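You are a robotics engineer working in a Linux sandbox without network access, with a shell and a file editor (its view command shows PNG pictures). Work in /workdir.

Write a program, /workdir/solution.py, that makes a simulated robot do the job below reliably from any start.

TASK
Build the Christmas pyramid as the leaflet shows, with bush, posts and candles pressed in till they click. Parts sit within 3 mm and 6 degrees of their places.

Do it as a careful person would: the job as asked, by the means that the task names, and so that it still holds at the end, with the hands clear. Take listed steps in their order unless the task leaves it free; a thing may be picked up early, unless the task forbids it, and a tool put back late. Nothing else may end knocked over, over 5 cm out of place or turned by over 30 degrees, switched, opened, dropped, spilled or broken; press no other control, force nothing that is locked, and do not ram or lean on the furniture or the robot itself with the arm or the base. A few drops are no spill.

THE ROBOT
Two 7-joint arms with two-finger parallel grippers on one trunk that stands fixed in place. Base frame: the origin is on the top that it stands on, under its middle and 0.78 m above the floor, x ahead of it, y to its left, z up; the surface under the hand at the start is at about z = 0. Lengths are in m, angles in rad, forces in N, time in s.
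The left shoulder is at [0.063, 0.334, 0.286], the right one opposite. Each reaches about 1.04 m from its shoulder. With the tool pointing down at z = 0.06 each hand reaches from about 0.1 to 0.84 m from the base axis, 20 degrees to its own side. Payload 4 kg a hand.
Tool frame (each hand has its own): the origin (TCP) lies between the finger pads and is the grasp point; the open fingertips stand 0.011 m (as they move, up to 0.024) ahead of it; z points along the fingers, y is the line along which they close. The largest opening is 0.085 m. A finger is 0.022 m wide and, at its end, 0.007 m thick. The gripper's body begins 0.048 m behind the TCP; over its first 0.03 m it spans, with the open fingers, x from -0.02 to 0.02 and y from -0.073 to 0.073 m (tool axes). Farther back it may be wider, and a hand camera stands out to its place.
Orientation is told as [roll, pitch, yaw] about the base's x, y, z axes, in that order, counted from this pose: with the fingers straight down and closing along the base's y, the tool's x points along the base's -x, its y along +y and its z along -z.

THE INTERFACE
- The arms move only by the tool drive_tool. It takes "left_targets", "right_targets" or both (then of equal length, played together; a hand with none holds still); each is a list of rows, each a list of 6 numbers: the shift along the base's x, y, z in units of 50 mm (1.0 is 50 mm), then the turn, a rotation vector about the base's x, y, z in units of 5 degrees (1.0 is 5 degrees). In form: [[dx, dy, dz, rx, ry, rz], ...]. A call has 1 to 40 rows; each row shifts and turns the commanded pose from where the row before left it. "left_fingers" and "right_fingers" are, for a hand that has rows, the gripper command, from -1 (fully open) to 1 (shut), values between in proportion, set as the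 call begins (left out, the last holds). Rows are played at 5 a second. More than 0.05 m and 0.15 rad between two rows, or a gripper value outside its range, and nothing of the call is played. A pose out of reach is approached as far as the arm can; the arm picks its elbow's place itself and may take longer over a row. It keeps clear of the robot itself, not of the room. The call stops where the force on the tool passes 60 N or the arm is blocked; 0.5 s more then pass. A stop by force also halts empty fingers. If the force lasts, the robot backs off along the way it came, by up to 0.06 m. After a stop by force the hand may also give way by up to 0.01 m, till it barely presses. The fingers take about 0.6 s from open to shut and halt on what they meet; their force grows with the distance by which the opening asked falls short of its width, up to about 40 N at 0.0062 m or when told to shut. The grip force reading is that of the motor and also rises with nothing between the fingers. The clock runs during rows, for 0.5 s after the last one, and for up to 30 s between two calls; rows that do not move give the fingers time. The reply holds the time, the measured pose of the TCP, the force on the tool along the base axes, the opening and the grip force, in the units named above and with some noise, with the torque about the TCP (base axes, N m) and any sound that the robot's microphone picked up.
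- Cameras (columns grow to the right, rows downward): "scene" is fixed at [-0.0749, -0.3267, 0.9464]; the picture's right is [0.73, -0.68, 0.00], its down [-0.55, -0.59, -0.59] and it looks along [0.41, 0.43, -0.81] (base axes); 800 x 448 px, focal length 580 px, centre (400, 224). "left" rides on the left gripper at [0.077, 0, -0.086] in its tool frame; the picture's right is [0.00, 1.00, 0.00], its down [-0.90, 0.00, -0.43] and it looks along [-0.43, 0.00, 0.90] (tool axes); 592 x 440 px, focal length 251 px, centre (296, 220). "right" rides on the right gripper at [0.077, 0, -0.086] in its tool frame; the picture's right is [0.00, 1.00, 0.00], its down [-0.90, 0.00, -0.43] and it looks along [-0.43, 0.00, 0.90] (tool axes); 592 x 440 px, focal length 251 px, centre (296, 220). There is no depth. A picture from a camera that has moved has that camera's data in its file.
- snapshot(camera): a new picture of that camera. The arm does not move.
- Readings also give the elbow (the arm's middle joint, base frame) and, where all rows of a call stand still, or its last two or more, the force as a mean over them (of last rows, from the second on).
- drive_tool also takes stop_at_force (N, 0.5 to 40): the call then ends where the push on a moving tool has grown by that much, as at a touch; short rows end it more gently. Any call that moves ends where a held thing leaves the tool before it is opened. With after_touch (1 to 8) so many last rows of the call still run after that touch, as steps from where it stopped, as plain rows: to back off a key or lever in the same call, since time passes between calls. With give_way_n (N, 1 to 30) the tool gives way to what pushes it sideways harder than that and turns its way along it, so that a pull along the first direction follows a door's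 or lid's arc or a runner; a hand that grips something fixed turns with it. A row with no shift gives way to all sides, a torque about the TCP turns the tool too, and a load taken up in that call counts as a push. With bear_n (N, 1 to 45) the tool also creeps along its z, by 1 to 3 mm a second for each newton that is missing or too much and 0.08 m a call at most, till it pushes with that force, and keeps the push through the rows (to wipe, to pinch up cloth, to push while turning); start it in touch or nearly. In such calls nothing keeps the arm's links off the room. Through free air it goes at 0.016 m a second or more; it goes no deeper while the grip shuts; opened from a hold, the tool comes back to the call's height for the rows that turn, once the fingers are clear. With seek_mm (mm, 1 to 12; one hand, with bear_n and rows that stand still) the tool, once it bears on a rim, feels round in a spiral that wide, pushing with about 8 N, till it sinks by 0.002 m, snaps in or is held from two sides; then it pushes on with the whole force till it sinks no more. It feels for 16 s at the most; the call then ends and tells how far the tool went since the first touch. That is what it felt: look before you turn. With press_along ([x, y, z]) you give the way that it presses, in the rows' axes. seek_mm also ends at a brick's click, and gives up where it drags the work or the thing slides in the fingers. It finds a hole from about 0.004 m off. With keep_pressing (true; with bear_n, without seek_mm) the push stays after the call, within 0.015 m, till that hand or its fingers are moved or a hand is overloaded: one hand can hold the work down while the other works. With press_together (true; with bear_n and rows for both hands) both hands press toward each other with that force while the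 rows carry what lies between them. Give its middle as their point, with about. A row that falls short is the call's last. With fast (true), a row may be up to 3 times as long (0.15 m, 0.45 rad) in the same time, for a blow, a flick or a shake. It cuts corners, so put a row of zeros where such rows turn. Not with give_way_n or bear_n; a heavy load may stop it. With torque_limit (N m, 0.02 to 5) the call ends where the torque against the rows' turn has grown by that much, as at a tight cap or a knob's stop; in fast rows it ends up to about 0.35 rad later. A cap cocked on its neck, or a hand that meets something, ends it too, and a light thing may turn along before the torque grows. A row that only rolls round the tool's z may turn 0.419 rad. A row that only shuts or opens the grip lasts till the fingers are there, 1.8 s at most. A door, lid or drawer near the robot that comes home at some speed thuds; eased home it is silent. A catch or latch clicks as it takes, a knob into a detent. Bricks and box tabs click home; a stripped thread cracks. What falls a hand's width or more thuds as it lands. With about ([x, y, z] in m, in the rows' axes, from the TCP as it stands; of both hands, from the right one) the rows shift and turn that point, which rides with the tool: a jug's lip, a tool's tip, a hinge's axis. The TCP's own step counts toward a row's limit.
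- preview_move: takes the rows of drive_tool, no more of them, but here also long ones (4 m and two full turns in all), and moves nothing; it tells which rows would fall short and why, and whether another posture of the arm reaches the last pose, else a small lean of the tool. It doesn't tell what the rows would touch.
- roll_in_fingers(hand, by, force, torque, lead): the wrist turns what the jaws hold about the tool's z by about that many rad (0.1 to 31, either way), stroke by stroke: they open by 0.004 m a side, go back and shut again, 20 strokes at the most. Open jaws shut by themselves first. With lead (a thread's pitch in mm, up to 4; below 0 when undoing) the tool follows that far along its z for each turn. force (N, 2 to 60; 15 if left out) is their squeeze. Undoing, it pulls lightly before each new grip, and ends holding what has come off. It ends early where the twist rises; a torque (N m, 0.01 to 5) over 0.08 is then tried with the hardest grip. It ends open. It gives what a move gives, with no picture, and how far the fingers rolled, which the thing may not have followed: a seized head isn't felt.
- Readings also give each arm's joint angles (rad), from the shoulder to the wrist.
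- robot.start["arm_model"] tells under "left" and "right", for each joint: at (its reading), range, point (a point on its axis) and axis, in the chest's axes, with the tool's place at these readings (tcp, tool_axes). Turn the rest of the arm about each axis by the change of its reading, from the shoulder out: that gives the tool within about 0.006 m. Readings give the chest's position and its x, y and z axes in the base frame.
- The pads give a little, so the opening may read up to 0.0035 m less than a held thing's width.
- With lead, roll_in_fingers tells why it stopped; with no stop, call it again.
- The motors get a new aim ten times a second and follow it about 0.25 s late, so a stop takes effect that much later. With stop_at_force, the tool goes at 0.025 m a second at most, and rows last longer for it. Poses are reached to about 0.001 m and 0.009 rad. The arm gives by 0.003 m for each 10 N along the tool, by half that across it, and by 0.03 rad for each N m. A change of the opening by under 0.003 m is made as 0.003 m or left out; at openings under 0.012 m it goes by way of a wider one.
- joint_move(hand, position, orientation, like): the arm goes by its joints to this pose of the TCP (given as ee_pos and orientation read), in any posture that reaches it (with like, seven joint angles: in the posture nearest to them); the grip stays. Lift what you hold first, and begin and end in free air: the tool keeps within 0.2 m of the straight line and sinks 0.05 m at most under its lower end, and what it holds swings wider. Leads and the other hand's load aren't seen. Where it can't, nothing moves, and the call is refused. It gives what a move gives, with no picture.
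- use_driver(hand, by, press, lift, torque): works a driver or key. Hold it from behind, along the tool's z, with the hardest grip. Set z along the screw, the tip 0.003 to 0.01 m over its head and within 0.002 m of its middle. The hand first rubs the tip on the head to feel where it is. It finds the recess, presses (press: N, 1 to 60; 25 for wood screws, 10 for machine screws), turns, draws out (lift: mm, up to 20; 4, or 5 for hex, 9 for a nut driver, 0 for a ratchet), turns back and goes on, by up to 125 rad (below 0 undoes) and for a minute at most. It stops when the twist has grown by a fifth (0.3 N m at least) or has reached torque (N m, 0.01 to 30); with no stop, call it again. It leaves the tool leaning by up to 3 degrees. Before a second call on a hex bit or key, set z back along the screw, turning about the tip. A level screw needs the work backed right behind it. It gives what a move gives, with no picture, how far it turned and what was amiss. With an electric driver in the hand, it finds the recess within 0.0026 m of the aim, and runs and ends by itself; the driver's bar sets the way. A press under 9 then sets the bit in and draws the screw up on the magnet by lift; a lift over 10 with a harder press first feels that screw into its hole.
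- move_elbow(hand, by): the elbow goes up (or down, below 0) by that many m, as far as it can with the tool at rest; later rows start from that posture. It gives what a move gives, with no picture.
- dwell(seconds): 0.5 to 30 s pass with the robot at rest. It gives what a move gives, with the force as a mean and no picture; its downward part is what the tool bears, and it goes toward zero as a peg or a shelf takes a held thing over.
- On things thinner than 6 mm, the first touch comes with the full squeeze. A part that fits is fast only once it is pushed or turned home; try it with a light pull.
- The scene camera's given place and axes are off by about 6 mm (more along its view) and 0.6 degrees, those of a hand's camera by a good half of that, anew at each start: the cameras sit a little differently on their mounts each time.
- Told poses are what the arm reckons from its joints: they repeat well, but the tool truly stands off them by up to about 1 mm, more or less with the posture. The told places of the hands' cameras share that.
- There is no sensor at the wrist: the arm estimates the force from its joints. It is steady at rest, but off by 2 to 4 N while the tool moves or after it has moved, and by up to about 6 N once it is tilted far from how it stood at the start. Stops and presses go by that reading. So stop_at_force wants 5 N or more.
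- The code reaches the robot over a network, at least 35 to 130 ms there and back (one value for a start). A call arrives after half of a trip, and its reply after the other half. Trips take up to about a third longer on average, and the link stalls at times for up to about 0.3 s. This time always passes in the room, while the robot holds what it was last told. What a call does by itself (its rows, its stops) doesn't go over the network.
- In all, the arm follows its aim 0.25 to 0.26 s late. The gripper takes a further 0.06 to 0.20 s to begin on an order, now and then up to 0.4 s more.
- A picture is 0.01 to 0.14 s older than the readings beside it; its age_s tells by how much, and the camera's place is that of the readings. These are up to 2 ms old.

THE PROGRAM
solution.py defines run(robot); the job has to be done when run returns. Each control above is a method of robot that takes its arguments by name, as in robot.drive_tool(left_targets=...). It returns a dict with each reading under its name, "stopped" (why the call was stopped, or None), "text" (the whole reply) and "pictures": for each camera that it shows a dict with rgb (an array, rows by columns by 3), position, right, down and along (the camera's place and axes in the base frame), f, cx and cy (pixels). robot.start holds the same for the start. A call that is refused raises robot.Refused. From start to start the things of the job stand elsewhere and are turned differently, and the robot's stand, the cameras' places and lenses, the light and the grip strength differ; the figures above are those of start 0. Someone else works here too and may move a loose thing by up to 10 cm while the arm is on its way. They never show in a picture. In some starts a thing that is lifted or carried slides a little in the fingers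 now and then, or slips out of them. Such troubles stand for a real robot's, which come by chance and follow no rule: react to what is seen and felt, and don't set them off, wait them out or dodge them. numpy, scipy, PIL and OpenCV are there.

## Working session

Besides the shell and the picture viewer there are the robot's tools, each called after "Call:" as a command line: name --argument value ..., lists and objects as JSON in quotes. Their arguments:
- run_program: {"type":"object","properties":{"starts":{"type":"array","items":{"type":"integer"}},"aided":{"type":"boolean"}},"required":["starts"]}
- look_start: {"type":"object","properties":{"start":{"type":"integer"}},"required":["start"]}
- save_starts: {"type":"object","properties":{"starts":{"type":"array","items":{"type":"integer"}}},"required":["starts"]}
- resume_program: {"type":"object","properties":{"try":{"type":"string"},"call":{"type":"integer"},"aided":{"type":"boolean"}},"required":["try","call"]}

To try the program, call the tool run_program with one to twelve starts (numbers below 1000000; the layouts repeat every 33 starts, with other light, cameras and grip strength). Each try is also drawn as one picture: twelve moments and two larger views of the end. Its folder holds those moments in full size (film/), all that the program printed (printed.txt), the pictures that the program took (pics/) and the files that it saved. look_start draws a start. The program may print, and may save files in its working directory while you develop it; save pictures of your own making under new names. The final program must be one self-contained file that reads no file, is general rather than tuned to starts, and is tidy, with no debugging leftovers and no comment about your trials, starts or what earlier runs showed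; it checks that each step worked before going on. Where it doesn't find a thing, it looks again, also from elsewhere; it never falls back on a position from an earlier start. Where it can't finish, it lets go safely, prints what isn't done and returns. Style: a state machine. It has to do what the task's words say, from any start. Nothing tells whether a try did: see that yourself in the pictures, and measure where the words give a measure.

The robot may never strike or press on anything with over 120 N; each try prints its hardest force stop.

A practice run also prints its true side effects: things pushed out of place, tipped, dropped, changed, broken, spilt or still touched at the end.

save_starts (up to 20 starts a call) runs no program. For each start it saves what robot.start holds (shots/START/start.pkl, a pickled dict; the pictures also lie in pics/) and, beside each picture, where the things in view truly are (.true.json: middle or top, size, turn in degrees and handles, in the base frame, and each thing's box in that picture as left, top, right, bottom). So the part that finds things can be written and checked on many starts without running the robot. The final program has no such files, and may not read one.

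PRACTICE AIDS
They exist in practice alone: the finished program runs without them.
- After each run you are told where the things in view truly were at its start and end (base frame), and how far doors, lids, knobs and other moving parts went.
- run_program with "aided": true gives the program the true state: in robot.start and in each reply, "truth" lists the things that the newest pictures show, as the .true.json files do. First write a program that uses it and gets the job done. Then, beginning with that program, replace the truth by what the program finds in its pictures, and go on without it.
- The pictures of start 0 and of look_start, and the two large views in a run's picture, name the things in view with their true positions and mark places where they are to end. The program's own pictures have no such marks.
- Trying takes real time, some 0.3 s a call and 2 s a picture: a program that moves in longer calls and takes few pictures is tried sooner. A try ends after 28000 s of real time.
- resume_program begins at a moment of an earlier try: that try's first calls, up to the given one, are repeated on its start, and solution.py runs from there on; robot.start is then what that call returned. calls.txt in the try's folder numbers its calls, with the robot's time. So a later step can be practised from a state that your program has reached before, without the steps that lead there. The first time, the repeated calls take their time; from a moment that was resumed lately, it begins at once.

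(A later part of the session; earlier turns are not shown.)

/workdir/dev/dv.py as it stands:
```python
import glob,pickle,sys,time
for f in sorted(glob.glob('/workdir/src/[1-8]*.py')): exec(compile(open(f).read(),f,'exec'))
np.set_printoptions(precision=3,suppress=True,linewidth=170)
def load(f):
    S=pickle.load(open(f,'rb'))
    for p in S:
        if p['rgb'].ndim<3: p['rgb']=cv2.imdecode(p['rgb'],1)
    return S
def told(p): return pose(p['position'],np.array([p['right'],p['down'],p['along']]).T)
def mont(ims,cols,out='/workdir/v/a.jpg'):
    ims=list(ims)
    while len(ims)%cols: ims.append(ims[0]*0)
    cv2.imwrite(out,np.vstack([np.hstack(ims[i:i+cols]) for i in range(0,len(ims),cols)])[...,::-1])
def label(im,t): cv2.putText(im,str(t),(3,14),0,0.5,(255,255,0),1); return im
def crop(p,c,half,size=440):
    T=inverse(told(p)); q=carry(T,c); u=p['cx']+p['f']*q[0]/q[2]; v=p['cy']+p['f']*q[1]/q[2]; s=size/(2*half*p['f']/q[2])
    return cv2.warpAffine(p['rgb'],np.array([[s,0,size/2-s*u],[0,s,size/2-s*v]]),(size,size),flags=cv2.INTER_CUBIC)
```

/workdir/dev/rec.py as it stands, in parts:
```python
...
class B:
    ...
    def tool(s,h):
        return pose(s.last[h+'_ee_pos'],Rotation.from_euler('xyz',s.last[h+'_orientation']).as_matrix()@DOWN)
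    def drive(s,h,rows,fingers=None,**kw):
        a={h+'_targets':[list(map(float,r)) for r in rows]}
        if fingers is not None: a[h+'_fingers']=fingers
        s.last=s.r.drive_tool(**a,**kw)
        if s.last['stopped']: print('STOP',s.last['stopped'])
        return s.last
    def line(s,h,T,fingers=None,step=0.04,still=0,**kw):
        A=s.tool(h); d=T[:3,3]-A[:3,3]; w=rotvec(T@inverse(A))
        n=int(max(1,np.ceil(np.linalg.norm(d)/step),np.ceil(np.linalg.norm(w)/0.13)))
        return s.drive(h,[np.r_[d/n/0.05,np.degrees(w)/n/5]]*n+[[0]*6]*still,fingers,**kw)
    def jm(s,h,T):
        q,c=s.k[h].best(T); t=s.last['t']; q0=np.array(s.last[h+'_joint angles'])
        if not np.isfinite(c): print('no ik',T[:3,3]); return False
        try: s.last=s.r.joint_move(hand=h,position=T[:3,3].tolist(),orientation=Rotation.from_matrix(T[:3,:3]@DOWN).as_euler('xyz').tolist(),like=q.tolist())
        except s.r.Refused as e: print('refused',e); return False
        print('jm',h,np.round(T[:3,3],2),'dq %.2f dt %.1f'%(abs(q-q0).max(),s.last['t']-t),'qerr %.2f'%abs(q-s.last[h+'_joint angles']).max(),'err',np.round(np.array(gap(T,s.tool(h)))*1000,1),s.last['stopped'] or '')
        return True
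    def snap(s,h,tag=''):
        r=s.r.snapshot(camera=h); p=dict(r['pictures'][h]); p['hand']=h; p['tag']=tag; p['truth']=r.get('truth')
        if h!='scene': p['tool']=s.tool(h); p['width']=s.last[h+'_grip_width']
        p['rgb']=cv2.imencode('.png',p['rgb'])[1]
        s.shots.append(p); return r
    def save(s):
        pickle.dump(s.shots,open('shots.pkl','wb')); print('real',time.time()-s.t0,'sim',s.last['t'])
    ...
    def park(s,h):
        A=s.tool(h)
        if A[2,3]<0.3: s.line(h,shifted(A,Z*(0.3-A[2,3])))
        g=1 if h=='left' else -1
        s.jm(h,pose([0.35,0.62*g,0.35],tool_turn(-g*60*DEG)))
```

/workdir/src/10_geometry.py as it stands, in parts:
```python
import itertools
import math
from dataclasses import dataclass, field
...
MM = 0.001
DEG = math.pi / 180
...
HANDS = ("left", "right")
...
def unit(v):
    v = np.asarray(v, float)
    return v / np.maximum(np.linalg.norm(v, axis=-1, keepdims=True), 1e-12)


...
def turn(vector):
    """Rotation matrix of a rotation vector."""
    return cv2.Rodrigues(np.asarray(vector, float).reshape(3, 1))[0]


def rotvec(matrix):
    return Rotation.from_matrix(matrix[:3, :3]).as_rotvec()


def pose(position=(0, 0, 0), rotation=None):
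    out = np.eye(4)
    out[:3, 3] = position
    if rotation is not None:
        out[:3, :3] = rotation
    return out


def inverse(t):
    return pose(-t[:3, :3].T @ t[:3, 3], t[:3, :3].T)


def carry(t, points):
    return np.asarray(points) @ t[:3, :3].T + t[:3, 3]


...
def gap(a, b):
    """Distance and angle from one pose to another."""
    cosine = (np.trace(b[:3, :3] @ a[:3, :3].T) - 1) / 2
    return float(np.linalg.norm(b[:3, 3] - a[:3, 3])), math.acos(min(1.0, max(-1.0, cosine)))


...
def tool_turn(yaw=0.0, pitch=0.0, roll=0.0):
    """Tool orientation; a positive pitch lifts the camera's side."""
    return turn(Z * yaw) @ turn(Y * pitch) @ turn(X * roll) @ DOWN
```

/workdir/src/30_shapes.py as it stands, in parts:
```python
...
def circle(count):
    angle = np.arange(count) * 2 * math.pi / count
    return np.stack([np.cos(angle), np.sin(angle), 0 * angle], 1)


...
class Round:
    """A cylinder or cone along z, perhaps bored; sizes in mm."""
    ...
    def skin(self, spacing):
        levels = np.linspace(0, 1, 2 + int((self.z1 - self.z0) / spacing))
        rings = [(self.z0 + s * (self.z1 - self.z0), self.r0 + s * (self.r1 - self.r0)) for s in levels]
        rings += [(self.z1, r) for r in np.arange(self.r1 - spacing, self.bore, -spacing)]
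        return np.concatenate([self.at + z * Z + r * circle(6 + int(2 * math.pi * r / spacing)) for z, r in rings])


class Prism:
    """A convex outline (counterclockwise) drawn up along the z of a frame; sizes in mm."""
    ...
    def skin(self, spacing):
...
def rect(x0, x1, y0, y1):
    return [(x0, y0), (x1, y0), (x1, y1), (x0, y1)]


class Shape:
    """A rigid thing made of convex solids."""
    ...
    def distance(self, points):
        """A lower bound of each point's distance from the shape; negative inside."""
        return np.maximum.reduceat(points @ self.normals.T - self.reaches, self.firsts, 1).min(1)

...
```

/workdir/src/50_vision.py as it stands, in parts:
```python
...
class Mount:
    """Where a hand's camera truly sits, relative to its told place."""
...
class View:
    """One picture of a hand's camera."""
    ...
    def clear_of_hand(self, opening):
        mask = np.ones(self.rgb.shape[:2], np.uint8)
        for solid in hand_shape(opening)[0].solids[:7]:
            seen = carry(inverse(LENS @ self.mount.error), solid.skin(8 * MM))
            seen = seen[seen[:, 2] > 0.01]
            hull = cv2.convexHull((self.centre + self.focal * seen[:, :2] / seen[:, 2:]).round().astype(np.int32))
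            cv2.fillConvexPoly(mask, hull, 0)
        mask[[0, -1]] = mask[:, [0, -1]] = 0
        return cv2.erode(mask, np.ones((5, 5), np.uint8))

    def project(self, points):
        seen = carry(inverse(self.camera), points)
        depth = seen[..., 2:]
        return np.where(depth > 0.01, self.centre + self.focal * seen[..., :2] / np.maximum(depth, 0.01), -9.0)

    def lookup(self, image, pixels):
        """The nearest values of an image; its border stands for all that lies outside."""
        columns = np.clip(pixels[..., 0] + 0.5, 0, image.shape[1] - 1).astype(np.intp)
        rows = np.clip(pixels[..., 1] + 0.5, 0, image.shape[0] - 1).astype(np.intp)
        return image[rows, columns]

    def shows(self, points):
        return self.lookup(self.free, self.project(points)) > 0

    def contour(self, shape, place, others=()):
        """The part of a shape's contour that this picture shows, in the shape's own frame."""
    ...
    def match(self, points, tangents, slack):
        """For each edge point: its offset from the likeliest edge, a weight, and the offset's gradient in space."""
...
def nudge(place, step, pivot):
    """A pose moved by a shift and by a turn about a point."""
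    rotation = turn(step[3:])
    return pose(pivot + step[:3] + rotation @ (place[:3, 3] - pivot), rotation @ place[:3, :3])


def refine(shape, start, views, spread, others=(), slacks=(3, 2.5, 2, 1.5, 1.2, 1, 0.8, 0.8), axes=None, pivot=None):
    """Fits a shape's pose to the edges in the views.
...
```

```bash
cd /workdir; cat > /tmp/a.py <<'E'
exec(open('/workdir/dev/dv.py').read())
def lat(P,lim=1.5):
  g=np.arange(-lim,lim,0.04)
  K=np.stack(np.meshgrid(g,g,g[g>=-0.01],indexing='ij'),-1).reshape(-1,3); K=K[np.linalg.norm(K,axis=1)>0.5]
  A=abs(np.exp(2j*np.pi*(K@P.T)).mean(1))
  for _ in range(3):
    i=A.argmax(); print('  ',K[i],round(np.linalg.norm(K[i]),2),round(A[i],2),end=''); A[np.linalg.norm(K-K[i],axis=1)<0.3]=0; A[np.linalg.norm(K+K[i],axis=1)<0.3]=0
  print()
for s in (0,1):
  L=pickle.load(open(f'data/q{s}.pkl','rb'))
  o=L['pos']; c=np.array([r[0] for r in o])[:,:3]*1000; P=np.array([r[1][:3,3] for r in o])*1000
  lat(np.diff(P,axis=0))
  e=P-c; e-=e.mean(0)
  print('autocorr',[(e[1:,k]*e[:-1,k]).mean()/e[:,k].var() for k in range(3)])
  print('cov',np.cov(e.T))
  d=np.diff(c,axis=0); print('vs step',np.linalg.lstsq(d,e[1:],rcond=None)[0])
  T=[r[1] for r in o]; w=np.array([rotvec(t@inverse(pose(rotation=tool_turn(180*DEG)))) for t in T])*1000
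  if s==1: print(np.c_[e,w,np.array([r[2] for r in o])][:24])
  o=L['rot']; print(np.array([np.r_[r[0][3:],rotvec(r[1]@inverse(pose(rotation=tool_turn(180*DEG)))),r[1][:3,3]]*1000 for r in o])[:12])
E
python3 /tmp/a.py
```

```text
   [ 0.02 -0.02  0.98] 0.98 0.44   [-1.02  0.74  0.22] 1.28 0.39   [0.66 0.7  0.02] 0.96 0.36
autocorr [np.float64(0.009261011978518289), np.float64(0.42829726641309757), np.float64(0.18655862749727933)]
cov [[ 0.105 -0.026  0.012]
 [-0.026  0.104 -0.027]
 [ 0.012 -0.027  0.096]]
vs step [[-0.028 -0.026  0.007]
 [-0.047 -0.029  0.01 ]
 [-0.     0.033 -0.029]]
[[   0.       0.       0.       0.001    2.      -0.593  360.4   -100.8    299.7  ]
 [  -9.898    2.316    1.077  -12.       2.002   -0.395  360.4   -100.5    299.8  ]
 [   3.748   -2.581    3.426    7.001   -3.999    0.421  360.3   -100.9    299.7  ]
 [   0.601   -1.114   -6.397    0.009    2.      -8.593  360.5   -100.6    299.7  ]
 [  -9.136   14.155    5.135  -14.053   13.947    7.69   360.3   -100.7    299.7  ]
 [  -0.722   -7.252  -10.316   -0.063  -10.     -12.593  359.9   -100.9    299.7  ]
 [  -3.935    2.272    1.902   -4.004    1.993    3.597  360.4   -100.3    300.   ]
 [  11.308   11.842  -13.552    9.102   13.934  -14.655  360.4   -100.5    300.   ]
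 [   3.201   -9.252  -11.471    3.98    -3.027  -13.587  360.    -100.4    299.9  ]
 [ -12.746    1.531   -9.245  -15.995    2.037   -4.577  360.1    -99.9    299.9  ]
 [  -3.05    -6.178   -6.686   -5.025   -8.986   -5.615  360.     -99.9    299.4  ]
 [  -4.34     4.123    5.273   -5.007    3.991    3.603  360.4   -100.7    300.   ]]
   [-0.66  0.58  0.02] 0.88 0.44   [0.66 0.7  0.06] 0.96 0.42   [-0.62  1.46  1.3 ] 2.05 0.41
autocorr [np.float64(0.21134398885996122), np.float64(0.3552645508476113), np.float64(0.26344602647016924)]
cov [[ 0.095 -0.012 -0.006]
 [-0.012  0.123 -0.022]
 [-0.006 -0.022  0.069]]
vs step [[ 0.014  0.031  0.008]
 [ 0.002 -0.009  0.004]
 [ 0.018 -0.012 -0.001]]
[[-0.355 -0.06  -0.341 -2.     0.    -0.407  0.607  0.185 -0.054  1.677  0.01   1.281 -0.661]
 [-0.103  0.261 -0.005 -2.     2.    -0.405  0.604  0.187 -0.052  1.679  0.01   1.278 -0.66 ]
 [-0.182 -0.078  0.384 -2.     0.    -0.407  0.607  0.188 -0.054  1.672  0.01   1.285 -0.663]
 [-0.085  0.406  0.34  -2.     0.    -0.407  0.602  0.185 -0.052  1.672  0.01   1.286 -0.656]
 [-0.554 -0.15  -0.154 -2.     2.    -0.405  0.606  0.185 -0.054  1.684  0.01   1.276 -0.663]
 [-0.017  0.606 -0.23  -2.     0.    -0.407  0.606  0.187 -0.054  1.669  0.01   1.288 -0.66 ]
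 [-0.309  0.685 -0.381 -2.     2.    -0.405  0.604  0.19  -0.054  1.677  0.01   1.278 -0.661]
 [ 0.101  0.182 -0.177 -2.     2.    -0.405  0.607  0.188 -0.056  1.669  0.012  1.288 -0.665]
 [-0.333  0.389 -0.208 -2.     2.    -0.405  0.604  0.187 -0.054  1.677  0.01   1.279 -0.66 ]
 [-0.191 -0.19  -0.089 -2.     0.    -0.407  0.609  0.183 -0.058  1.676  0.01   1.285 -0.667]
 [-0.5    0.439  0.058 -2.     2.    -0.405  0.604  0.183 -0.054  1.679  0.01   1.281 -0.661]
 [-0.674  0.446 -0.104 -2.     2.    -0.405  0.604  0.185 -0.056  1.682  0.01   1.278 -0.661]
 [ 0.147  0.272  0.099 -2.     2.    -0.405  0.609  0.188 -0.058  1.676  0.012  1.281 -0.668]
 [-0.117  0.822  0.359 -2.     0.    -0.407  0.609  0.188 -0.058  1.67   0.012  1.285 -0.668]
 [ 0.149  0.4   -0.072 -2.     2.    -0.405  0.602  0.19  -0.054  1.667  0.01   1.286 -0.66 ]
 [ 0.186  0.102  0.214 -2.     0.    -0.407  0.606  0.187 -0.056  1.67   0.012  1.286 -0.665]
 [ 0.435  0.269 -0.4   -2.     2.    -0.405  0.606  0.195 -0.056  1.672  0.012  1.278 -0.663]
 [ 0.15  -0.35  -0.301 -2.     0.    -0.407  0.607  0.185 -0.058  1.672  0.012  1.286 -0.668]
 [ 0.337  0.146 -0.006 -2.     2.    -0.405  0.606  0.192 -0.056  1.67   0.012  1.281 -0.663]
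 [-0.117 -0.088 -0.399 -2.     0.    -0.407  0.607  0.183 -0.058  1.677  0.012  1.281 -0.667]
 [ 0.213  0.289  0.243 -2.     2.    -0.405  0.602  0.188 -0.056  1.667  0.01   1.29  -0.66 ]
 [ 0.367  0.619 -0.105 -2.     0.    -0.407  0.604  0.185 -0.058  1.67   0.01   1.288 -0.663]
 [-0.008 -0.263 -0.039 -2.     2.    -0.405  0.6    0.188 -0.056  1.677  0.01   1.279 -0.658]
 [ 0.106  0.198 -0.695 -2.     0.    -0.407  0.602  0.19  -0.056  1.674  0.012  1.279 -0.661]]
[[   0.       0.       0.      -2.       0.      -0.407  360.2   -100.5    300.2  ]
 [  -9.898    2.316    1.077  -14.       0.003   -0.407  360.2   -100.3    300.2  ]
 [   3.748   -2.581    3.426    5.001   -4.999    0.605  360.3   -100.7    300.   ]
 [   0.601   -1.114   -6.397   -2.       0.009   -8.593  360.5   -100.4    300.   ]
 [  -9.136   14.155    5.135   -5.042   14.986    5.63   360.7   -100.7    300.3  ]
 [  -0.722   -7.252  -10.316    0.975   -4.006  -12.591  360.5   -100.7    300.2  ]
 [  -3.935    2.272    1.902   -5.007    3.991    3.603  360.6   -100.6    300.3  ]
 [  11.308   11.842  -13.552   12.08    10.912  -14.658  359.9   -100.2    300.2  ]
 [   3.201   -9.252  -11.471    8.945   -8.061  -13.556  360.3   -100.8    300.4  ]
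 [ -12.746    1.531   -9.245  -11.995    2.028   -4.581  360.1   -100.2    300.4  ]
 [  -3.05    -6.178   -6.686   -4.02    -6.989   -5.607  360.    -100.2    299.9  ]
 [  -4.34     4.123    5.273   -3.009    4.995    3.6    360.3   -100.1    300.   ]]
```

```bash
cd /workdir
cat > src/40_parts.py <<'E'

# ---------------------------------------------------------------- the kit (sizes in mm, origin under the middle)

POST_SOCKETS = [(0, 68), (0, -68)]
CANDLE_CUPS = [(69.4, 54.2), (69.4, -54.2), (-69.4, 54.2), (-69.4, -54.2)]
SPRUCE_RINGS = [tuple(36 * c[:2]) for c in circle(3)]
VANE_SOCKETS = [pose(20 * MM * c, turn(Z * k * 60 * DEG)) for k, c in enumerate(circle(6))]
BLADE = [(29.8, 11.2), (88, 21.2), (93.7, 19.7), (98, 15.7), (100, 10.5)]


@dataclass(eq=False)
class Kind:
    name: str
    shape: Shape
    count: int
    folds: int                  # turns about z that look alike; 0 for a round thing
    rests: tuple = ((0, 0),)    # roll and pitch in degrees at which it can lie on a level top

    def turns(self, round_steps=24):
        count = self.folds or round_steps
        return [pose(rotation=turn(Z * k * 2 * math.pi / count)) for k in range(count)]


FOOT = Kind("foot", Shape(
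    [Round("brass", 0, 5.7, 110, rims=(False, True)), Round("dark", 5.7, 20, 108, 105, rims=(False, True)),
     Round("dark", 20, 28, 14.5, bore=10.1)]
    + [Round("wood", 20, 30, 11.6, bore=4.9, at=at) for at in POST_SOCKETS]
    + [Round("brass", 20, 31, 9.6, bore=6.9, at=at) for at in CANDLE_CUPS]
    + [Round("brass", 20, 22, 11.5, 16.5, at=at, rims=(False, True)) for at in CANDLE_CUPS], 2.5), 1, 2)
BUSH = Kind("bush", Shape([Round("brass", 0, 23, 9.9, bore=3.8)], 1.5), 1, 0, ((0, 0), (0, 90)))
SPINDLE = Kind("spindle", Shape([Round("steel", 0, 152.5, 3.55), Round("steel", 23, 26, 9),
                                 Round("steel", 152.5, 176, 2.4)], 1.5), 1, 0, ((0, 0), (0, 92.5)))
TURNTABLE = Kind("turntable", Shape(
    [Round("white", 0, 6.3, 52), Round("wood", 6.3, 28, 10, bore=3.9)]
    + [Round("wood", 6.3, 12, 12.5, bore=9.2, at=at) for at in SPRUCE_RINGS]), 1, 3)
SPRUCE = Kind("spruce", Shape([Round("dark", 0, 13, 8.4), Round("green", 13, 26, 12.6, 8.3),
                               Round("green", 26, 39, 11.2, 5.6), Round("green", 39, 58, 8.3, 0.6)], 1.5),
              3, 0, ((0, 0), (0, 97)))
POST = Kind("post", Shape([Round("wood", 0, 9, 4.6), Round("wood", 9, 125.5, 7.5), Round("wood", 125.5, 132, 8.5),
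                           Round("wood", 132, 147, 3.2)]), 2, 0, ((0, 0), (0, 90)))
BEAM = Kind("beam", Shape([Prism("dark", rect(-85, 85, -13, 13), 0, 11)]
                          + [Round("dark", 10, 11, r, at=(x, 0), rims=(False, True))
                             for x, r in ((-68, 3.8), (0, 4.5), (68, 3.8))]), 1, 2)
CANDLE = Kind("candle", Shape([Round("red", 0, 62.5, 6.6), Round("red", 62.5, 70, 6.6, 1.5, rims=(False, False))], 1.5),
              4, 0, ((0, 0), (0, 90)))
HUB = Kind("hub", Shape(
    [Round("red", 0, 6, 29), Round("red", 6, 36, 8.6, bore=3.0)]
    + [Prism("red", rect(-7.4, 7.4, -6.4, 6.4), 6, 18, frame, rect(-5.3, 5.3, -4.25, 4.25)) for frame in VANE_SOCKETS],
    1.5), 1, 6)
VANE = Kind("vane", Shape(
    [Prism("wood", rect(-5, 5, -3.9, 3.9), 0, 13), Prism("wood", rect(-5, 35.7, -3.95, 3.95), 13, 24.1),
     Prism("wood", [(x, -y) for x, y in BLADE] + BLADE[::-1], -0.7, 0.7, pose((0, 0, 19.3 * MM), turn(X * 30 * DEG)))],
    1.5), 6, 1, ((0, 2.5), (-30, 12), (-87, 0), (87, 0), (150, 0)))
E
cat > /tmp/a.py <<'E'
exec(open('/workdir/dev/dv.py').read())
import json
from scipy.spatial import ConvexHull
D=pickle.load(open('data/dims.pkl','rb'))
for n in D[0]: print(n,' '.join(f'{k}={v:.1f}' for k,v in D[0][n].items()))
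for K in (VANE,HUB,TURNTABLE,SPRUCE):
    sh=K.shape; g=np.random.default_rng(0).uniform(sh.skin.min(0),sh.skin.max(0),(300000,3)); com=g[sh.distance(g)<0].mean(0)
    H=ConvexHull(sh.skin); out={}
    for eq,s in zip(H.equations,H.simplices):
        n=eq[:3]; h=-(n@com+eq[3]); p=com+h*n; a,b,c=sh.skin[s]
        w=np.linalg.lstsq(np.array([b-a,c-a]).T,p-a,rcond=None)[0]
        if w.min()>-1e-6 and w.sum()<1+1e-6:
            u=-n; out[(round(math.degrees(math.atan2(u[1],u[2]))),round(-math.degrees(math.asin(u[0]))))]=round(h*1000,1)
    print(K.name,com*1000,list(out.items())[:8])
    if K is VANE:
        for r in range(-180,180,10):
            print(r,round(min(-((sh.skin-com)@(turn(Y*p*DEG)@turn(X*r*DEG)).T)[:,2].min() for p in range(-20,20))*1000,1),end='; ')
        print()
rows={}
for s in range(33):
    seen={}
    for c in ('scene','left','right'):
        for t in json.load(open(f'shots/{s}/pics/000_{c}.true.json'))['things']: seen[(t['name'],tuple(t['centre']))]=t
    fy=[c[1] for (n,c) in seen if n=='pyramid foot'][0]
    for (n,c),t in seen.items(): rows.setdefault(n,[]).append([c[0],c[1]-fy,c[2],t['tilt'],c[1]])
for n,r in rows.items():
    r=np.array(r); print(n,len(r),r.min(0),r.max(0),sorted(r[r[:,3]>3,3].astype(int).tolist()))
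E
python3 /tmp/a.py
```

```text
foot g=4.8 h=19.3 r0=110.4 r1=104.9 ch=27.1 cr=14.5 cb=10.1 ph=29.4 pr=11.6 pb=4.9 py=68.1 kx=69.5 ky=54.2 kh=30.3 kr=9.6 kb=6.9 dh=21.3 dr=16.5
hub h=5.6 r=29.1 bh=35.6 br=8.6 bb=3.0 c=20.0 ox=7.4 oy=6.4 ix=5.2 iy=4.2 sh=17.4
bush h=22.1 r=9.9 b=3.8
holder ox=8.2 oy=7.4 ix=5.0 iy=4.2 h=11.8
vane px=7.1 py=3.9 s0=12.2 s1=23.3 sx0=6.4 sx1=34.3 sy=3.9 b0=28.5 w0=11.2 x1=86.7 w1=21.2 x2=92.4 w2=19.7 x3=96.7 w3=15.7 x4=98.8 w4=10.5 t=0.0 bz=18.4 a=30.4
beam l=85.2 w=13.0 h=10.8 x=68.2 r=3.8 rc=4.5
table h=6.0 r=52.2 bh=27.6 br=10.0 bb=3.8 c=36.0 rh=11.4 rr=12.5 rb=9.2
spruce z0=13.1 r=8.4 z1=26.3 a0=12.6 a1=8.3 z2=39.1 b0=11.2 b1=5.6 z3=57.8 c0=8.3 c1=0.6
candle hh=6.7 hr=11.6 hb=11.7 z1=61.7 r=6.7 z2=70.4 r2=2.0
post hh=8.7 hr=12.1 z1=124.9 r=7.5 z2=131.6 r2=8.5 z3=146.7 r3=3.2
spindle hh=15.6 hr=12.1 c0=24.6 c1=24.7 cr=9.2 z1=151.8 r=3.8 z2=176.1 r2=1.9
vane [35.122 -0.028 17.27 ] [((-63, 0), np.float64(11.3)), ((164, 0), np.float64(7.7)), ((135, 0), np.float64(7.6)), ((-30, 11), np.float64(11.0)), ((-34, 10), np.float64(11.0)), ((-87, -8), np.float64(10.4)), ((-180, -90), np.float64(40.1))]
-180 9.6; -170 11.5; -160 12.6; -150 13.4; -140 14.0; -130 13.8; -120 13.7; -110 12.9; -100 12.0; -90 10.8; -80 11.0; -70 11.6; -60 11.5; -50 11.4; -40 11.4; -30 11.4; -20 12.4; -10 13.5; 0 14.6; 10 15.8; 20 16.6; 30 16.9; 40 17.1; 50 16.8; 60 15.5; 70 14.4; 80 12.3; 90 10.7; 100 10.4; 110 10.2; 120 9.4; 130 8.3; 140 7.8; 150 7.9; 160 7.8; 170 8.8; 
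hub [ 0.01 -0.06  9.82] [((99, -30), np.float64(28.2)), ((136, 0), np.float64(24.7)), ((-140, -20), np.float64(24.9)), ((95, -43), np.float64(28.6)), ((-180, -44), np.float64(24.9)), ((170, 41), np.float64(25.0)), ((154, 37), np.float64(24.7)), ((-106, -77), np.float64(28.6))]
turntable [ 0.025 -0.087  5.294] [((-162, 21), np.float64(24.8)), ((-155, 0), np.float64(24.8)), ((-154, 9), np.float64(24.7)), ((-167, 22), np.float64(24.7)), ((167, 22), np.float64(24.7)), ((-158, 17), np.float64(24.7)), ((162, 21), np.float64(24.7)), ((167, -22), np.float64(24.7))]
spruce [-0.018 -0.007 21.898] [((-99, -45), np.float64(11.5)), ((-104, 62), np.float64(11.5)), ((-108, -72), np.float64(11.5)), ((-100, -55), np.float64(11.5)), ((-105, -62), np.float64(11.5)), ((-180, -84), np.float64(11.5)), ((127, -79), np.float64(11.4)), ((-127, -79), np.float64(11.5))]
pyramid foot 33 [ 0.36   0.     0.025  0.    -0.08 ] [0.36  0.    0.025 0.    0.12 ] []
steel spindle 33 [ 0.47  -0.25   0.097  0.    -0.33 ] [ 0.47  -0.25   0.097  0.    -0.13 ] []
white turntable 33 [ 0.195 -0.375  0.02   0.    -0.455] [ 0.53  -0.235  0.023 10.    -0.115] [7, 7, 8, 8, 8, 10]
turned spruce 99 [ 0.185 -0.447  0.011  0.    -0.527] [ 0.554  0.153  0.038 97.     0.073] [97, 97, 97]
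cross beam 32 [ 0.072 -0.117  0.006  0.    -0.165] [ 0.207  0.117  0.015 17.     0.237] [4, 6, 7, 7, 8, 9, 9, 10, 17]
red hub 33 [0.391 0.15  0.027 0.    0.07 ] [0.465 0.218 0.027 0.    0.338] []
wooden vane 195 [0.131 0.23  0.007 1.    0.15 ] [ 0.523  0.477  0.022 87.     0.592] [7, 8, 8, 9, 11, 24, 24, 24, 29, 31, 31, 31, 31, 31, 31, 31, 31, 33, 33, 33, 33, 33, 33, 33, 33, 33, 33, 33, 33, 33, 33, 33, 33, 33, 33, 33, 33, 33, 33, 33, 33, 33, 33, 33, 33, 33, 33, 33, 33, 33, 33, 33, 33, 33, 33, 41, 46, 49, 49, 56, 87, 87, 87, 87]
brass bush 33 [0.255 0.14  0.021 0.    0.061] [0.355 0.209 0.021 0.    0.329] []
turned post 37 [ 0.47  -0.19   0.083  0.    -0.27 ] [ 0.47  -0.13   0.083  0.    -0.01 ] []
```

```bash
cd /workdir; cat > src/55_calibrate.py <<'E'


def calibrate(mount, views, shape, start):
    """Fits a camera's mount together with the pose of a thing that it saw from several sides."""
    place, size = start, 12 + 6 * len(views)
    spread = np.r_[[6 * MM] * 3, [0.6 * DEG] * 3, [20 * MM] * 3, 0.2 * DEG, 0.2 * DEG, 10 * DEG,
                   np.tile([0.3 * MM] * 3 + [0.0005] * 3, len(views))]
    sway = np.zeros((len(views), 6))
    for slack in (5, 4, 3, 3, 2, 2, 1.5, 1.5, 1, 1, 1, 0.8, 0.8, 0.8):
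        off = np.r_[mount.error[:3, 3], rotvec(mount.error), place[:3, 3] - start[:3, 3],
                    rotvec(place @ inverse(start)), sway.ravel()]
        normal, right = np.diag(1 / spread ** 2), -off / spread ** 2
        for i, view in enumerate(views):
            seen = nudge(place, sway[i], place[:3, 3])
            points, tangents, _, _ = view.contour(shape, seen)
            points, camera = carry(seen, points), view.camera
            offset, likely, share, gradient = view.match(points, tangents @ seen[:3, :3].T, slack)
            rows = np.zeros((len(points), size))
            rows[:, :3] = -gradient @ camera[:3, :3]
            rows[:, 3:6] = -np.cross(points - camera[:3, 3], gradient) @ camera[:3, :3]
            rows[:, 6:12] = rows[:, 12 + 6 * i:18 + 6 * i] = np.c_[gradient, np.cross(points - place[:3, 3], gradient)]
            normal += rows.T @ (rows * (likely * share)[:, None])
            right += rows.T @ (offset * likely * share)
        step = np.linalg.solve(normal, right)
        mount.error = mount.error @ pose(step[:3], turn(step[3:6]))
        place, sway = nudge(place, step[6:12], place[:3, 3]), sway + step[12:].reshape(-1, 6)
    return place
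E
cat >> dev/dv.py <<'E'
KN={'pyramid foot':FOOT,'steel spindle':SPINDLE,'white turntable':TURNTABLE,'turned spruce':SPRUCE,'cross beam':BEAM,'red hub':HUB,'wooden vane':VANE,'brass bush':BUSH,'turned post':POST}
def overlay(v,items,im=None,col=(0,255,255),s=1,org=(0,0)):
    im=v.rgb.copy() if im is None else im
    for sh,T in items:
        for q in (v.project(carry(T,v.contour(sh,T)[0]))-org)*s:
            cv2.circle(im,tuple((q*8).round().astype(int)),6,col,-1,cv2.LINE_AA,3)
    return im
def zoom(v,items,c,half,size=300):
    uv=v.project(c); s=size/(2*half*v.focal/carry(inverse(v.camera),c)[2]); org=uv-size/2/s
    im=cv2.warpAffine(v.rgb,np.array([[s,0,-s*org[0]],[0,s,-s*org[1]]]),(size,size),flags=cv2.INTER_CUBIC)
    return overlay(v,items,im,s=s,org=org)
def eul(T): return np.r_[T[:3,3]*1000,Rotation.from_matrix(T[:3,:3]).as_euler('xyz')/DEG].round(1)
E
cat > /tmp/a.py <<'E'
exec(open('/workdir/dev/dv.py').read())
ims=[]
for s in (2,5,11,18,25,29):
    S=load(f'data/survey_{s}.pkl'); M={h:Mount() for h in HANDS}
    V=[View(p,M[p['hand']],p['width']) for p in S]
    tr={(t['name'],tuple(t['centre'])):t for p in S for t in p['truth']}
    c=[c for n,c in tr if n=='pyramid foot'][0]
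    for h in HANDS:
        t=time.time(); vs=[v for v,p in zip(V,S) if p['hand']==h and p['tag']=='c']
        F=calibrate(M[h],vs,FOOT.shape,pose((c[0],c[1],.009)))
        print(s,h,eul(M[h].error),eul(F),[round(refine(FOOT.shape,F,[v],[.001]*3+[.01]*3).score,2) for v in vs],round(time.time()-t,1))
    pickle.dump({h:M[h].error for h in HANDS},open(f'data/mount_{s}.pkl','wb'))
    v=vs[0]; im=overlay(v,[(FOOT.shape,F)]); im[v.free==0]=im[v.free==0]//2+np.uint8([0,0,100]); ims.append(im)
mont(ims,3)
E
python3 /tmp/a.py
```

```text
2 left [-3.7  0.6  0.1 -0.3 -0.2 -0.1] [361.2 -79.8   7.   -0.   -0.1  -0.3] [np.float64(0.84), np.float64(0.81), np.float64(0.8)] 0.3
2 right [ 1.1  2.1  0.9 -0.1 -0.2 -0.1] [360.5 -80.   10.9   0.   -0.   -0.2] [np.float64(0.83), np.float64(0.78), np.float64(0.78)] 0.3
5 left [-1.2  0.5 -0.5  0.1  0.3  0.1] [359.4 119.6   5.4   0.    0.1   0.1] [np.float64(0.82), np.float64(0.78), np.float64(0.77)] 0.2
5 right [ 1.4 -0.1  0.5 -0.  -0.1 -0. ] [359.6 119.9  13.8   0.    0.1   0.1] [np.float64(0.84), np.float64(0.81), np.float64(0.82)] 0.2
11 left [-0.7 -2.5 -1.2 -0.2  0.2 -0.1] [359.1 -28.9   9.9   0.    0.    0. ] [np.float64(0.83), np.float64(0.79), np.float64(0.79)] 0.2
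11 right [ 0.5 -0.5 -1.   0.  -0.  -0.1] [360.9 -30.8   4.2  -0.    0.   -0.7] [np.float64(0.83), np.float64(0.79), np.float64(0.79)] 0.2
18 left [ 2.9  1.7  1.8 -0.1 -0.4 -0.2] [361.  -80.8  14.4  -0.    0.   -0. ] [np.float64(0.82), np.float64(0.75), np.float64(0.76)] 0.2
18 right [ 2.5 -3.  -1.7 -0.3 -0.1 -0. ] [360.  -80.1   7.8   0.    0.1  -0. ] [np.float64(0.78), np.float64(0.72), np.float64(0.73)] 0.2
25 left [ 3.6  4.2  1.9 -0.1  0.1 -0.1] [359.9 -80.7   6.5  -0.1   0.1   0.3] [np.float64(0.73), np.float64(0.65), np.float64(0.66)] 0.2
25 right [ 1.9 -1.6 -1.3 -0.2 -0.  -0.1] [360.  -79.    2.9   0.1   0.1   0.1] [np.float64(0.8), np.float64(0.74), np.float64(0.73)] 0.2
29 left [ 0.6 -1.2 -0.9  0.1 -0.2 -0.1] [359.2 120.5   4.7   0.    0.2   0.1] [np.float64(0.7), np.float64(0.65), np.float64(0.63)] 0.2
29 right [ 0.1 -2.4 -1.3  0.1  0.1  0. ] [359.7 120.6   7.3   0.1   0.1   0.1] [np.float64(0.84), np.float64(0.81), np.float64(0.82)] 0.2
```

View /workdir/v/a.jpg

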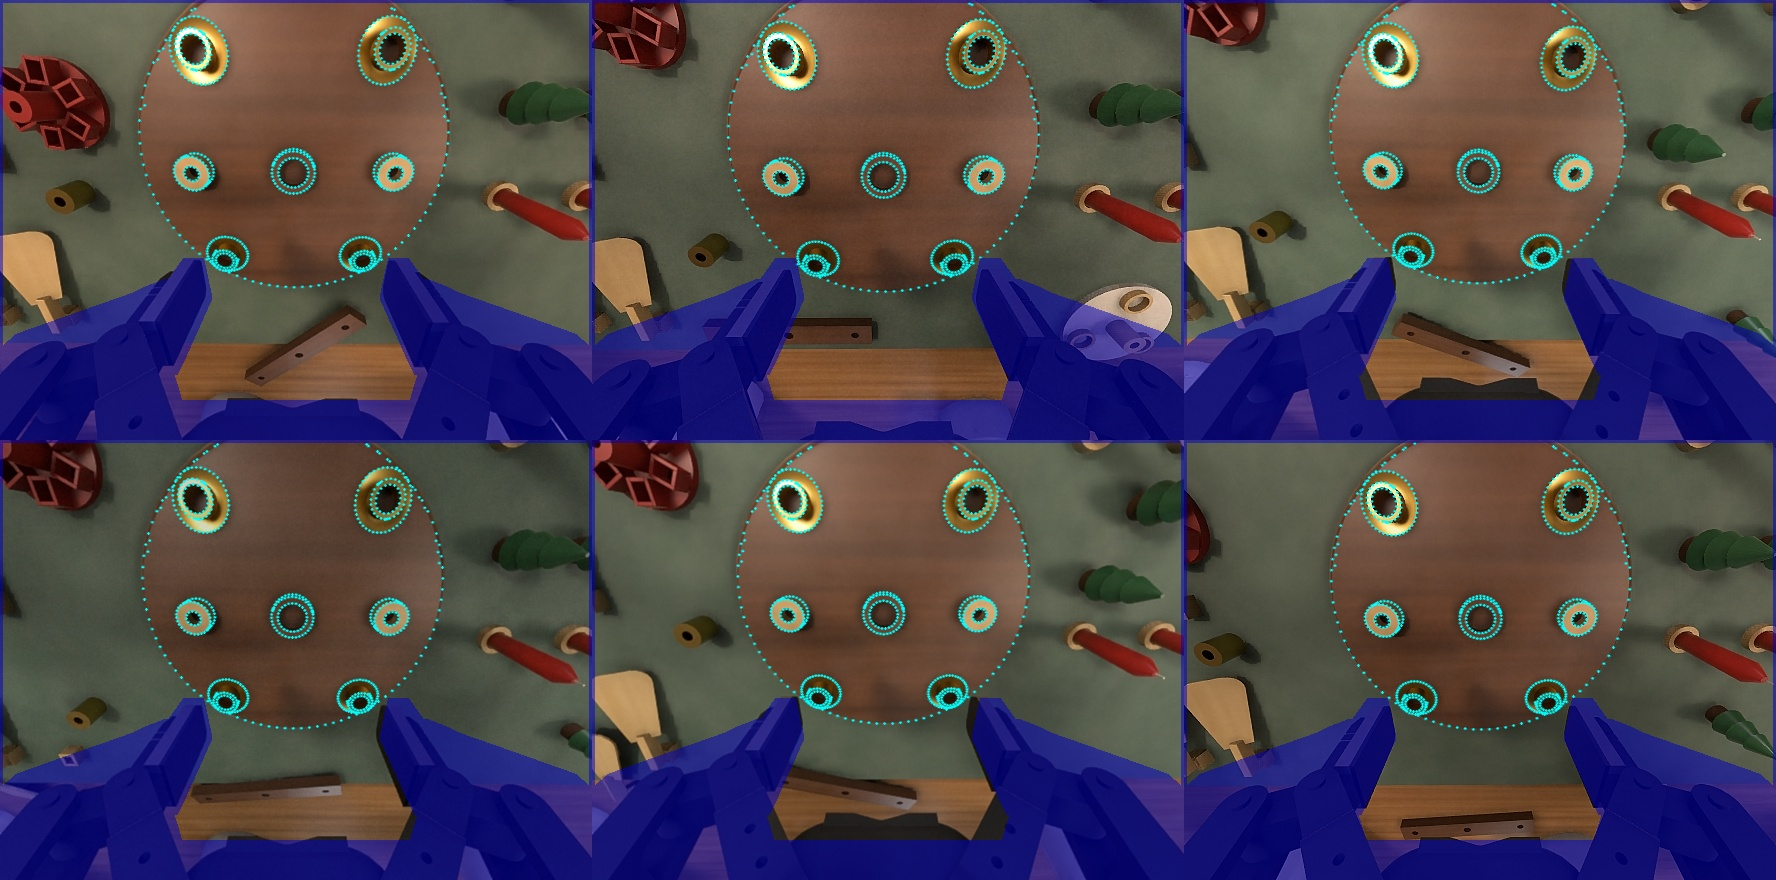

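```bash
cd /workdir; cat > src/45_gripper.py <<'E'

# ---------------------------------------------------------------- the hand (tool frame)

LENS = pose((0.0768, 0.0, -0.0858), np.array([[0, -0.9026, -0.4305], [1, 0, 0], [0, -0.4305, 0.9026]]))
WIDEST = 0.085
SIDEWAYS = pose(rotation=np.array([Y, Z, X]).T)


def fingertip(opening):
    """How far the fingertips stand ahead of the TCP."""
    return math.sqrt(0.0565 ** 2 - (opening / 2 - 0.005) ** 2) - 0.0322


def bar(a, b, radius):
    """The outline of a link between two pivots."""
    along = unit(np.subtract(b, a)) * radius
    side = np.array([-along[1], along[0]])
    corners = [(-1, -0.5), (-0.5, -1), (0.5, -1), (1, -0.5), (1, 0.5), (0.5, 1), (-0.5, 1), (-1, 0.5)]
    return [(b if u > 0 else a) + u * along + v * side for u, v in corners]


@functools.cache
def hand_solids(half):
    """The fingers, the body and the camera, with the pads `half` mm from the middle."""
    tip = fingertip(2 * half * MM) / MM
    bend = math.acos((half - 5) / 56.5) - math.acos(37.5 / 56.5) - 0.13
    crank = (30.6 + 31.8 * math.cos(bend), -83.1 + 31.8 * math.sin(bend))
    outer, inner = (half + 25.7, tip - 51), (half + 7.8, tip - 44.6)
    fingers = []
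    for frame in (SIDEWAYS, pose(rotation=turn(Z * math.pi)) @ SIDEWAYS):
        fingers += [Prism("pad", rect(half, half + 7.5, tip - 38, tip), -11, 11, frame),
                    Prism("pad", [(half + 7, tip - 48), outer, (half + 12, tip - 24), (half + 7, tip - 18)], -8, 8, frame),
                    Prism("pad", bar(crank, outer, 6), -13.5, 13.5, frame),
                    Prism("pad", bar((12.7, -76.6), inner, 6), -19.5, 19.5, frame)]
    body = [Prism("pad", rect(-20, 20, -38, 38), -80, -62), Prism("pad", rect(-31, 31, -40, 40), -100, -78),
            Round("pad", -145, -100, 40), Round("pad", -330, -145, 48)]
    camera = [Prism("pad", rect(-23, 23, -23, 23), -28, 2, LENS), Prism("pad", rect(30, 80, -18, 18), -135, -105)]
    return fingers, body, camera


@functools.cache
def hand_shape(half):
    return Shape(sum(hand_solids(half), []), 8)


def half_mm(opening):
    return round(min(opening, WIDEST) / (2 * MM))
E
python3 - <<'E'
import re
p='/workdir/src/10_geometry.py'; s=open(p).read(); s=s.replace("import itertools\n","import functools\nimport itertools\n"); open(p,'w').write(s)
p='/workdir/src/50_vision.py'; s=open(p).read()
s=s.replace("""        for solid in hand_shape(opening)[0].solids[:7]:
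""","""        fingers, body, _ = hand_solids(half_mm(opening))
        for solid in fingers + body[:2]:
"""); open(p,'w').write(s)
E
cat > /tmp/e.py <<'E'

def facing(point,rot,dist):
    return pose(point-rot@(LENS[:3,3]+dist*unit([-0.17,0,1])),rot)
def run(robot):
    b=B(robot)
    f=[t for t in robot.start['truth'] if t['name']=='pyramid foot'][0]['centre']; f=np.array(f)
    b.park('right')
    for h,g in (('left',1),('right',-1)):
        for i,(y,p,r) in enumerate([(180,0,0),(180,-28,0),(180-50,0,0),(180-10,0,28),(180+10,0,-28),(180+50,0,0),(180,15,0)]):
            T=facing(f,tool_turn((y-g*20)*DEG,p*DEG,r*DEG),0.30)
            if i==0: b.jm(h,T)
            else: b.line(h,T,still=1)
            print(h,i,T[:3,3].round(2),np.round(gap(T,b.tool(h)),3),np.round(b.last[h+'_joint angles'],1))
            b.snap(h,'c')
        if h=='left': b.park(h)
    b.jm('right',pose((0.40,-0.12,0.36),tool_turn(180*DEG)))
    b.jm('left',facing(np.array([0.41,-0.12,0.44]),tool_turn(-90*DEG,-65*DEG),0.28)); b.snap('left','h')
    b.drive('right',[[0]*6]*4,0.6); b.snap('left','h'); b.snap('right','h'); b.shots[-2]['other']=b.shots[-3]['other']=b.tool('right')
    for y in (135,90,45):
        b.line('right',pose((0.40,-0.12,0.36),tool_turn(y*DEG)),still=1); b.snap('left','h'); b.shots[-1]['other']=b.tool('right')
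    b.save()
E
cat src/10* src/20* src/30* src/45* dev/rec.py /tmp/e.py > solution.py
cat > /tmp/a.py <<'E'
exec(open('/workdir/dev/dv.py').read())
import json
out=[]
for s in (2,5,11,18,25,29):
    S=load(f'data/survey_{s}.pkl'); M={h:Mount() for h in HANDS}
    V=[View(p,M[p['hand']],p['width']) for p in S]
    tr={(t['name'],tuple(t['centre'])):t for p in S for t in p['truth']}
    c=np.array([c for n,c in tr if n=='pyramid foot'][0])
    for h in HANDS:
        vs=[v for v,p in zip(V,S) if p['hand']==h and p['tag']=='c']
        F=calibrate(M[h],vs,FOOT.shape,pose((c[0],c[1],.009)))
        M[h].error=pose(vs[0].told[:3,:3].T@Z*(0.009-F[2,3]))@M[h].error
    pickle.dump({h:M[h].error for h in HANDS},open(f'data/mount_{s}.pkl','wb'))
    pts={'mat':[(c[0]+.125*math.cos(a),c[1]+.125*math.sin(a),.009) for a in np.arange(0,6.28,.2)],
     'table':[(x,y,0) for x in (.1,.13) for y in np.arange(-.2,.2,.04)]+[(x,c[1]+.43,0) for x in np.arange(.25,.55,.03)],
     'dark':[(c[0]+.04*math.cos(a),c[1]+.04*math.sin(a),.029) for a in np.arange(0,6.28,.4)],
     'red':[(.335,c[1]-.165-.065*k,z) for k in range(4) for z in (.03,.045,.06)],
     'wood':[(x+d,c[1]+.23,.028) for x in (.205,.365) for d in (.05,.07,.09)]+[(.47,c[1]-.13,z) for z in (.05,.08,.11)],
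     'steel':[(.47,c[1]-.25,z) for z in (.06,.09,.12,.15)]}
    for (n,cc),t in tr.items():
        if n=='turned spruce': pts.setdefault('green',[]).extend([cc,np.add(cc,[0,0,.008])])
        if n=='brass bush': pts.setdefault('brass',[]).extend([cc,np.add(cc,[0,0,-.005])])
        if n=='red hub': pts.setdefault('hub',[]).extend([np.add(cc,[.02*math.cos(a),.02*math.sin(a),-.008]) for a in range(6)])
        if n=='cross beam': pts.setdefault('beam',[]).extend([np.add(cc,[d*math.cos(t['yaw']*DEG),d*math.sin(t['yaw']*DEG),.005]) for d in(-.04,-.02,.02,.04)])
        if n=='white turntable': pts.setdefault('white',[]).extend([np.add(cc,[.04*math.cos(a),.04*math.sin(a),-.008]) for a in (t['yaw']-30+np.arange(3)*120)*DEG])
    for v,p in zip(V,S):
        for k,P in pts.items():
            P=np.array(P); P=P[v.shows(P)]
            if len(P): out+=[(s,HANDS.index(p['hand']),k,rgb) for rgb in v.lookup(v.smooth,v.project(P))]
for k in pts:
    a=np.log(np.array([o[3] for o in out if o[2]==k])+4); f=np.c_[a[:,0]-a[:,1],a[:,1]-a[:,2],np.exp(a).mean(1)]
    print(k.ljust(6),len(a),*[np.percentile(f[:,i],[5,25,50,75,95]).round(2) for i in range(3)])
for s in (2,5,11,18,25,29):
  for h in (0,1):
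    print(s,h,end=' ')
    for k in ('mat','dark','wood','white'):
        a=np.log(np.array([o[3] for o in out if o[2]==k and o[:2]==(s,h)]).reshape(-1,3)+4); f=np.c_[a[:,0]-a[:,1],a[:,1]-a[:,2],np.exp(a).mean(1)]
        if len(f): print(k,np.median(f,0).round(2),end='')
    print()
E
python3 /tmp/a.py
```

```text
mat    2041 [-0.09 -0.06 -0.04 -0.02  0.03] [0.18 0.19 0.21 0.22 0.24] [ 69.13  81.71  90.73 100.74 116.05]
table  1564 [0.22 0.37 0.4  0.42 0.46] [0.25 0.46 0.51 0.55 0.59] [ 51.92  88.86 103.09 119.46 157.61]
dark   1096 [0.27 0.33 0.36 0.39 0.43] [0.19 0.24 0.27 0.3  0.34] [ 70.8   81.78  89.85  98.87 118.62]
red    571 [1.07 1.26 1.33 1.38 1.44] [0.21 0.28 0.33 0.37 0.43] [41.17 55.69 64.04 74.34 89.56]
wood   303 [-0.06  0.22  0.24  0.27  0.33] [0.18 0.38 0.41 0.43 0.48] [ 90.05 120.32 155.61 176.64 192.93]
steel  88 [0.01 0.06 0.11 0.15 0.24] [0.1  0.15 0.2  0.23 0.35] [ 54.9   62.74  71.12  81.99 126.33]
white  87 [0.01 0.07 0.11 0.12 0.16] [0.1  0.12 0.13 0.15 0.15] [174.14 193.36 205.64 224.74 241.65]
green  257 [-0.52 -0.47 -0.44 -0.41 -0.31] [0.35 0.48 0.52 0.55 0.58] [33.71 45.13 51.36 59.28 74.78]
beam   274 [0.26 0.39 0.43 0.46 0.5 ] [0.12 0.32 0.37 0.39 0.45] [56.44 66.77 73.89 81.69 98.01]
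hub    217 [0.51 0.69 0.89 1.31 1.7 ] [0.07 0.1  0.14 0.2  0.37] [ 19.79  33.12  55.    89.16 127.41]
brass  121 [0.11 0.17 0.23 0.27 0.57] [0.66 0.74 1.02 1.13 1.33] [ 26.74  42.57  56.16  85.27 174.71]
2 0 mat [-0.04  0.19 86.9 ]dark [ 0.36  0.24 85.24]wood [  0.25   0.4  151.15]white [  0.09   0.1  221.29]
2 1 mat [-0.02  0.22 92.21]dark [ 0.39  0.3  88.17]wood [  0.26   0.43 159.58]white [  0.12   0.15 207.08]
5 0 mat [-0.06  0.23 89.47]dark [ 0.34  0.28 89.79]wood [  0.23   0.42 158.67]white [  0.08   0.15 200.37]
5 1 mat [-0.02  0.2  85.38]dark [ 0.38  0.26 83.78]wood [  0.27   0.42 132.76]white [  0.13   0.13 194.04]
11 0 mat [ -0.06   0.21 111.4 ]dark [  0.34   0.27 100.89]wood [  0.22   0.41 188.69]white [  0.01   0.11 246.65]
11 1 mat [ -0.06   0.21 102.63]dark [ 0.35  0.28 96.44]wood [  0.23   0.41 173.3 ]white [  0.06   0.12 237.48]
18 0 mat [-0.03  0.18 88.95]dark [ 0.37  0.24 87.91]wood [ -0.04   0.19 103.65]white [  0.1    0.11 233.64]
18 1 mat [-0.09  0.18 79.93]dark [ 0.33  0.25 74.57]wood [ 0.05  0.27 96.26]white [  0.06   0.11 192.52]
25 0 mat [-0.03  0.22 98.14]dark [ 0.37  0.27 94.95]wood [  0.26   0.43 164.59]white [  0.08   0.13 230.44]
25 1 mat [-0.06  0.2  90.96]dark [ 0.34  0.26 86.27]wood [  0.22   0.4  160.36]white [  0.06   0.11 212.18]
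29 0 mat [  0.02   0.23 103.93]dark [  0.41   0.29 102.33]wood [  0.3    0.43 176.64]white [  0.16   0.15 201.81]
29 1 mat [-0.03  0.2  78.09]dark [ 0.38  0.27 77.1 ]wood [  0.27   0.42 111.64]white [  0.12   0.13 193.72]
```

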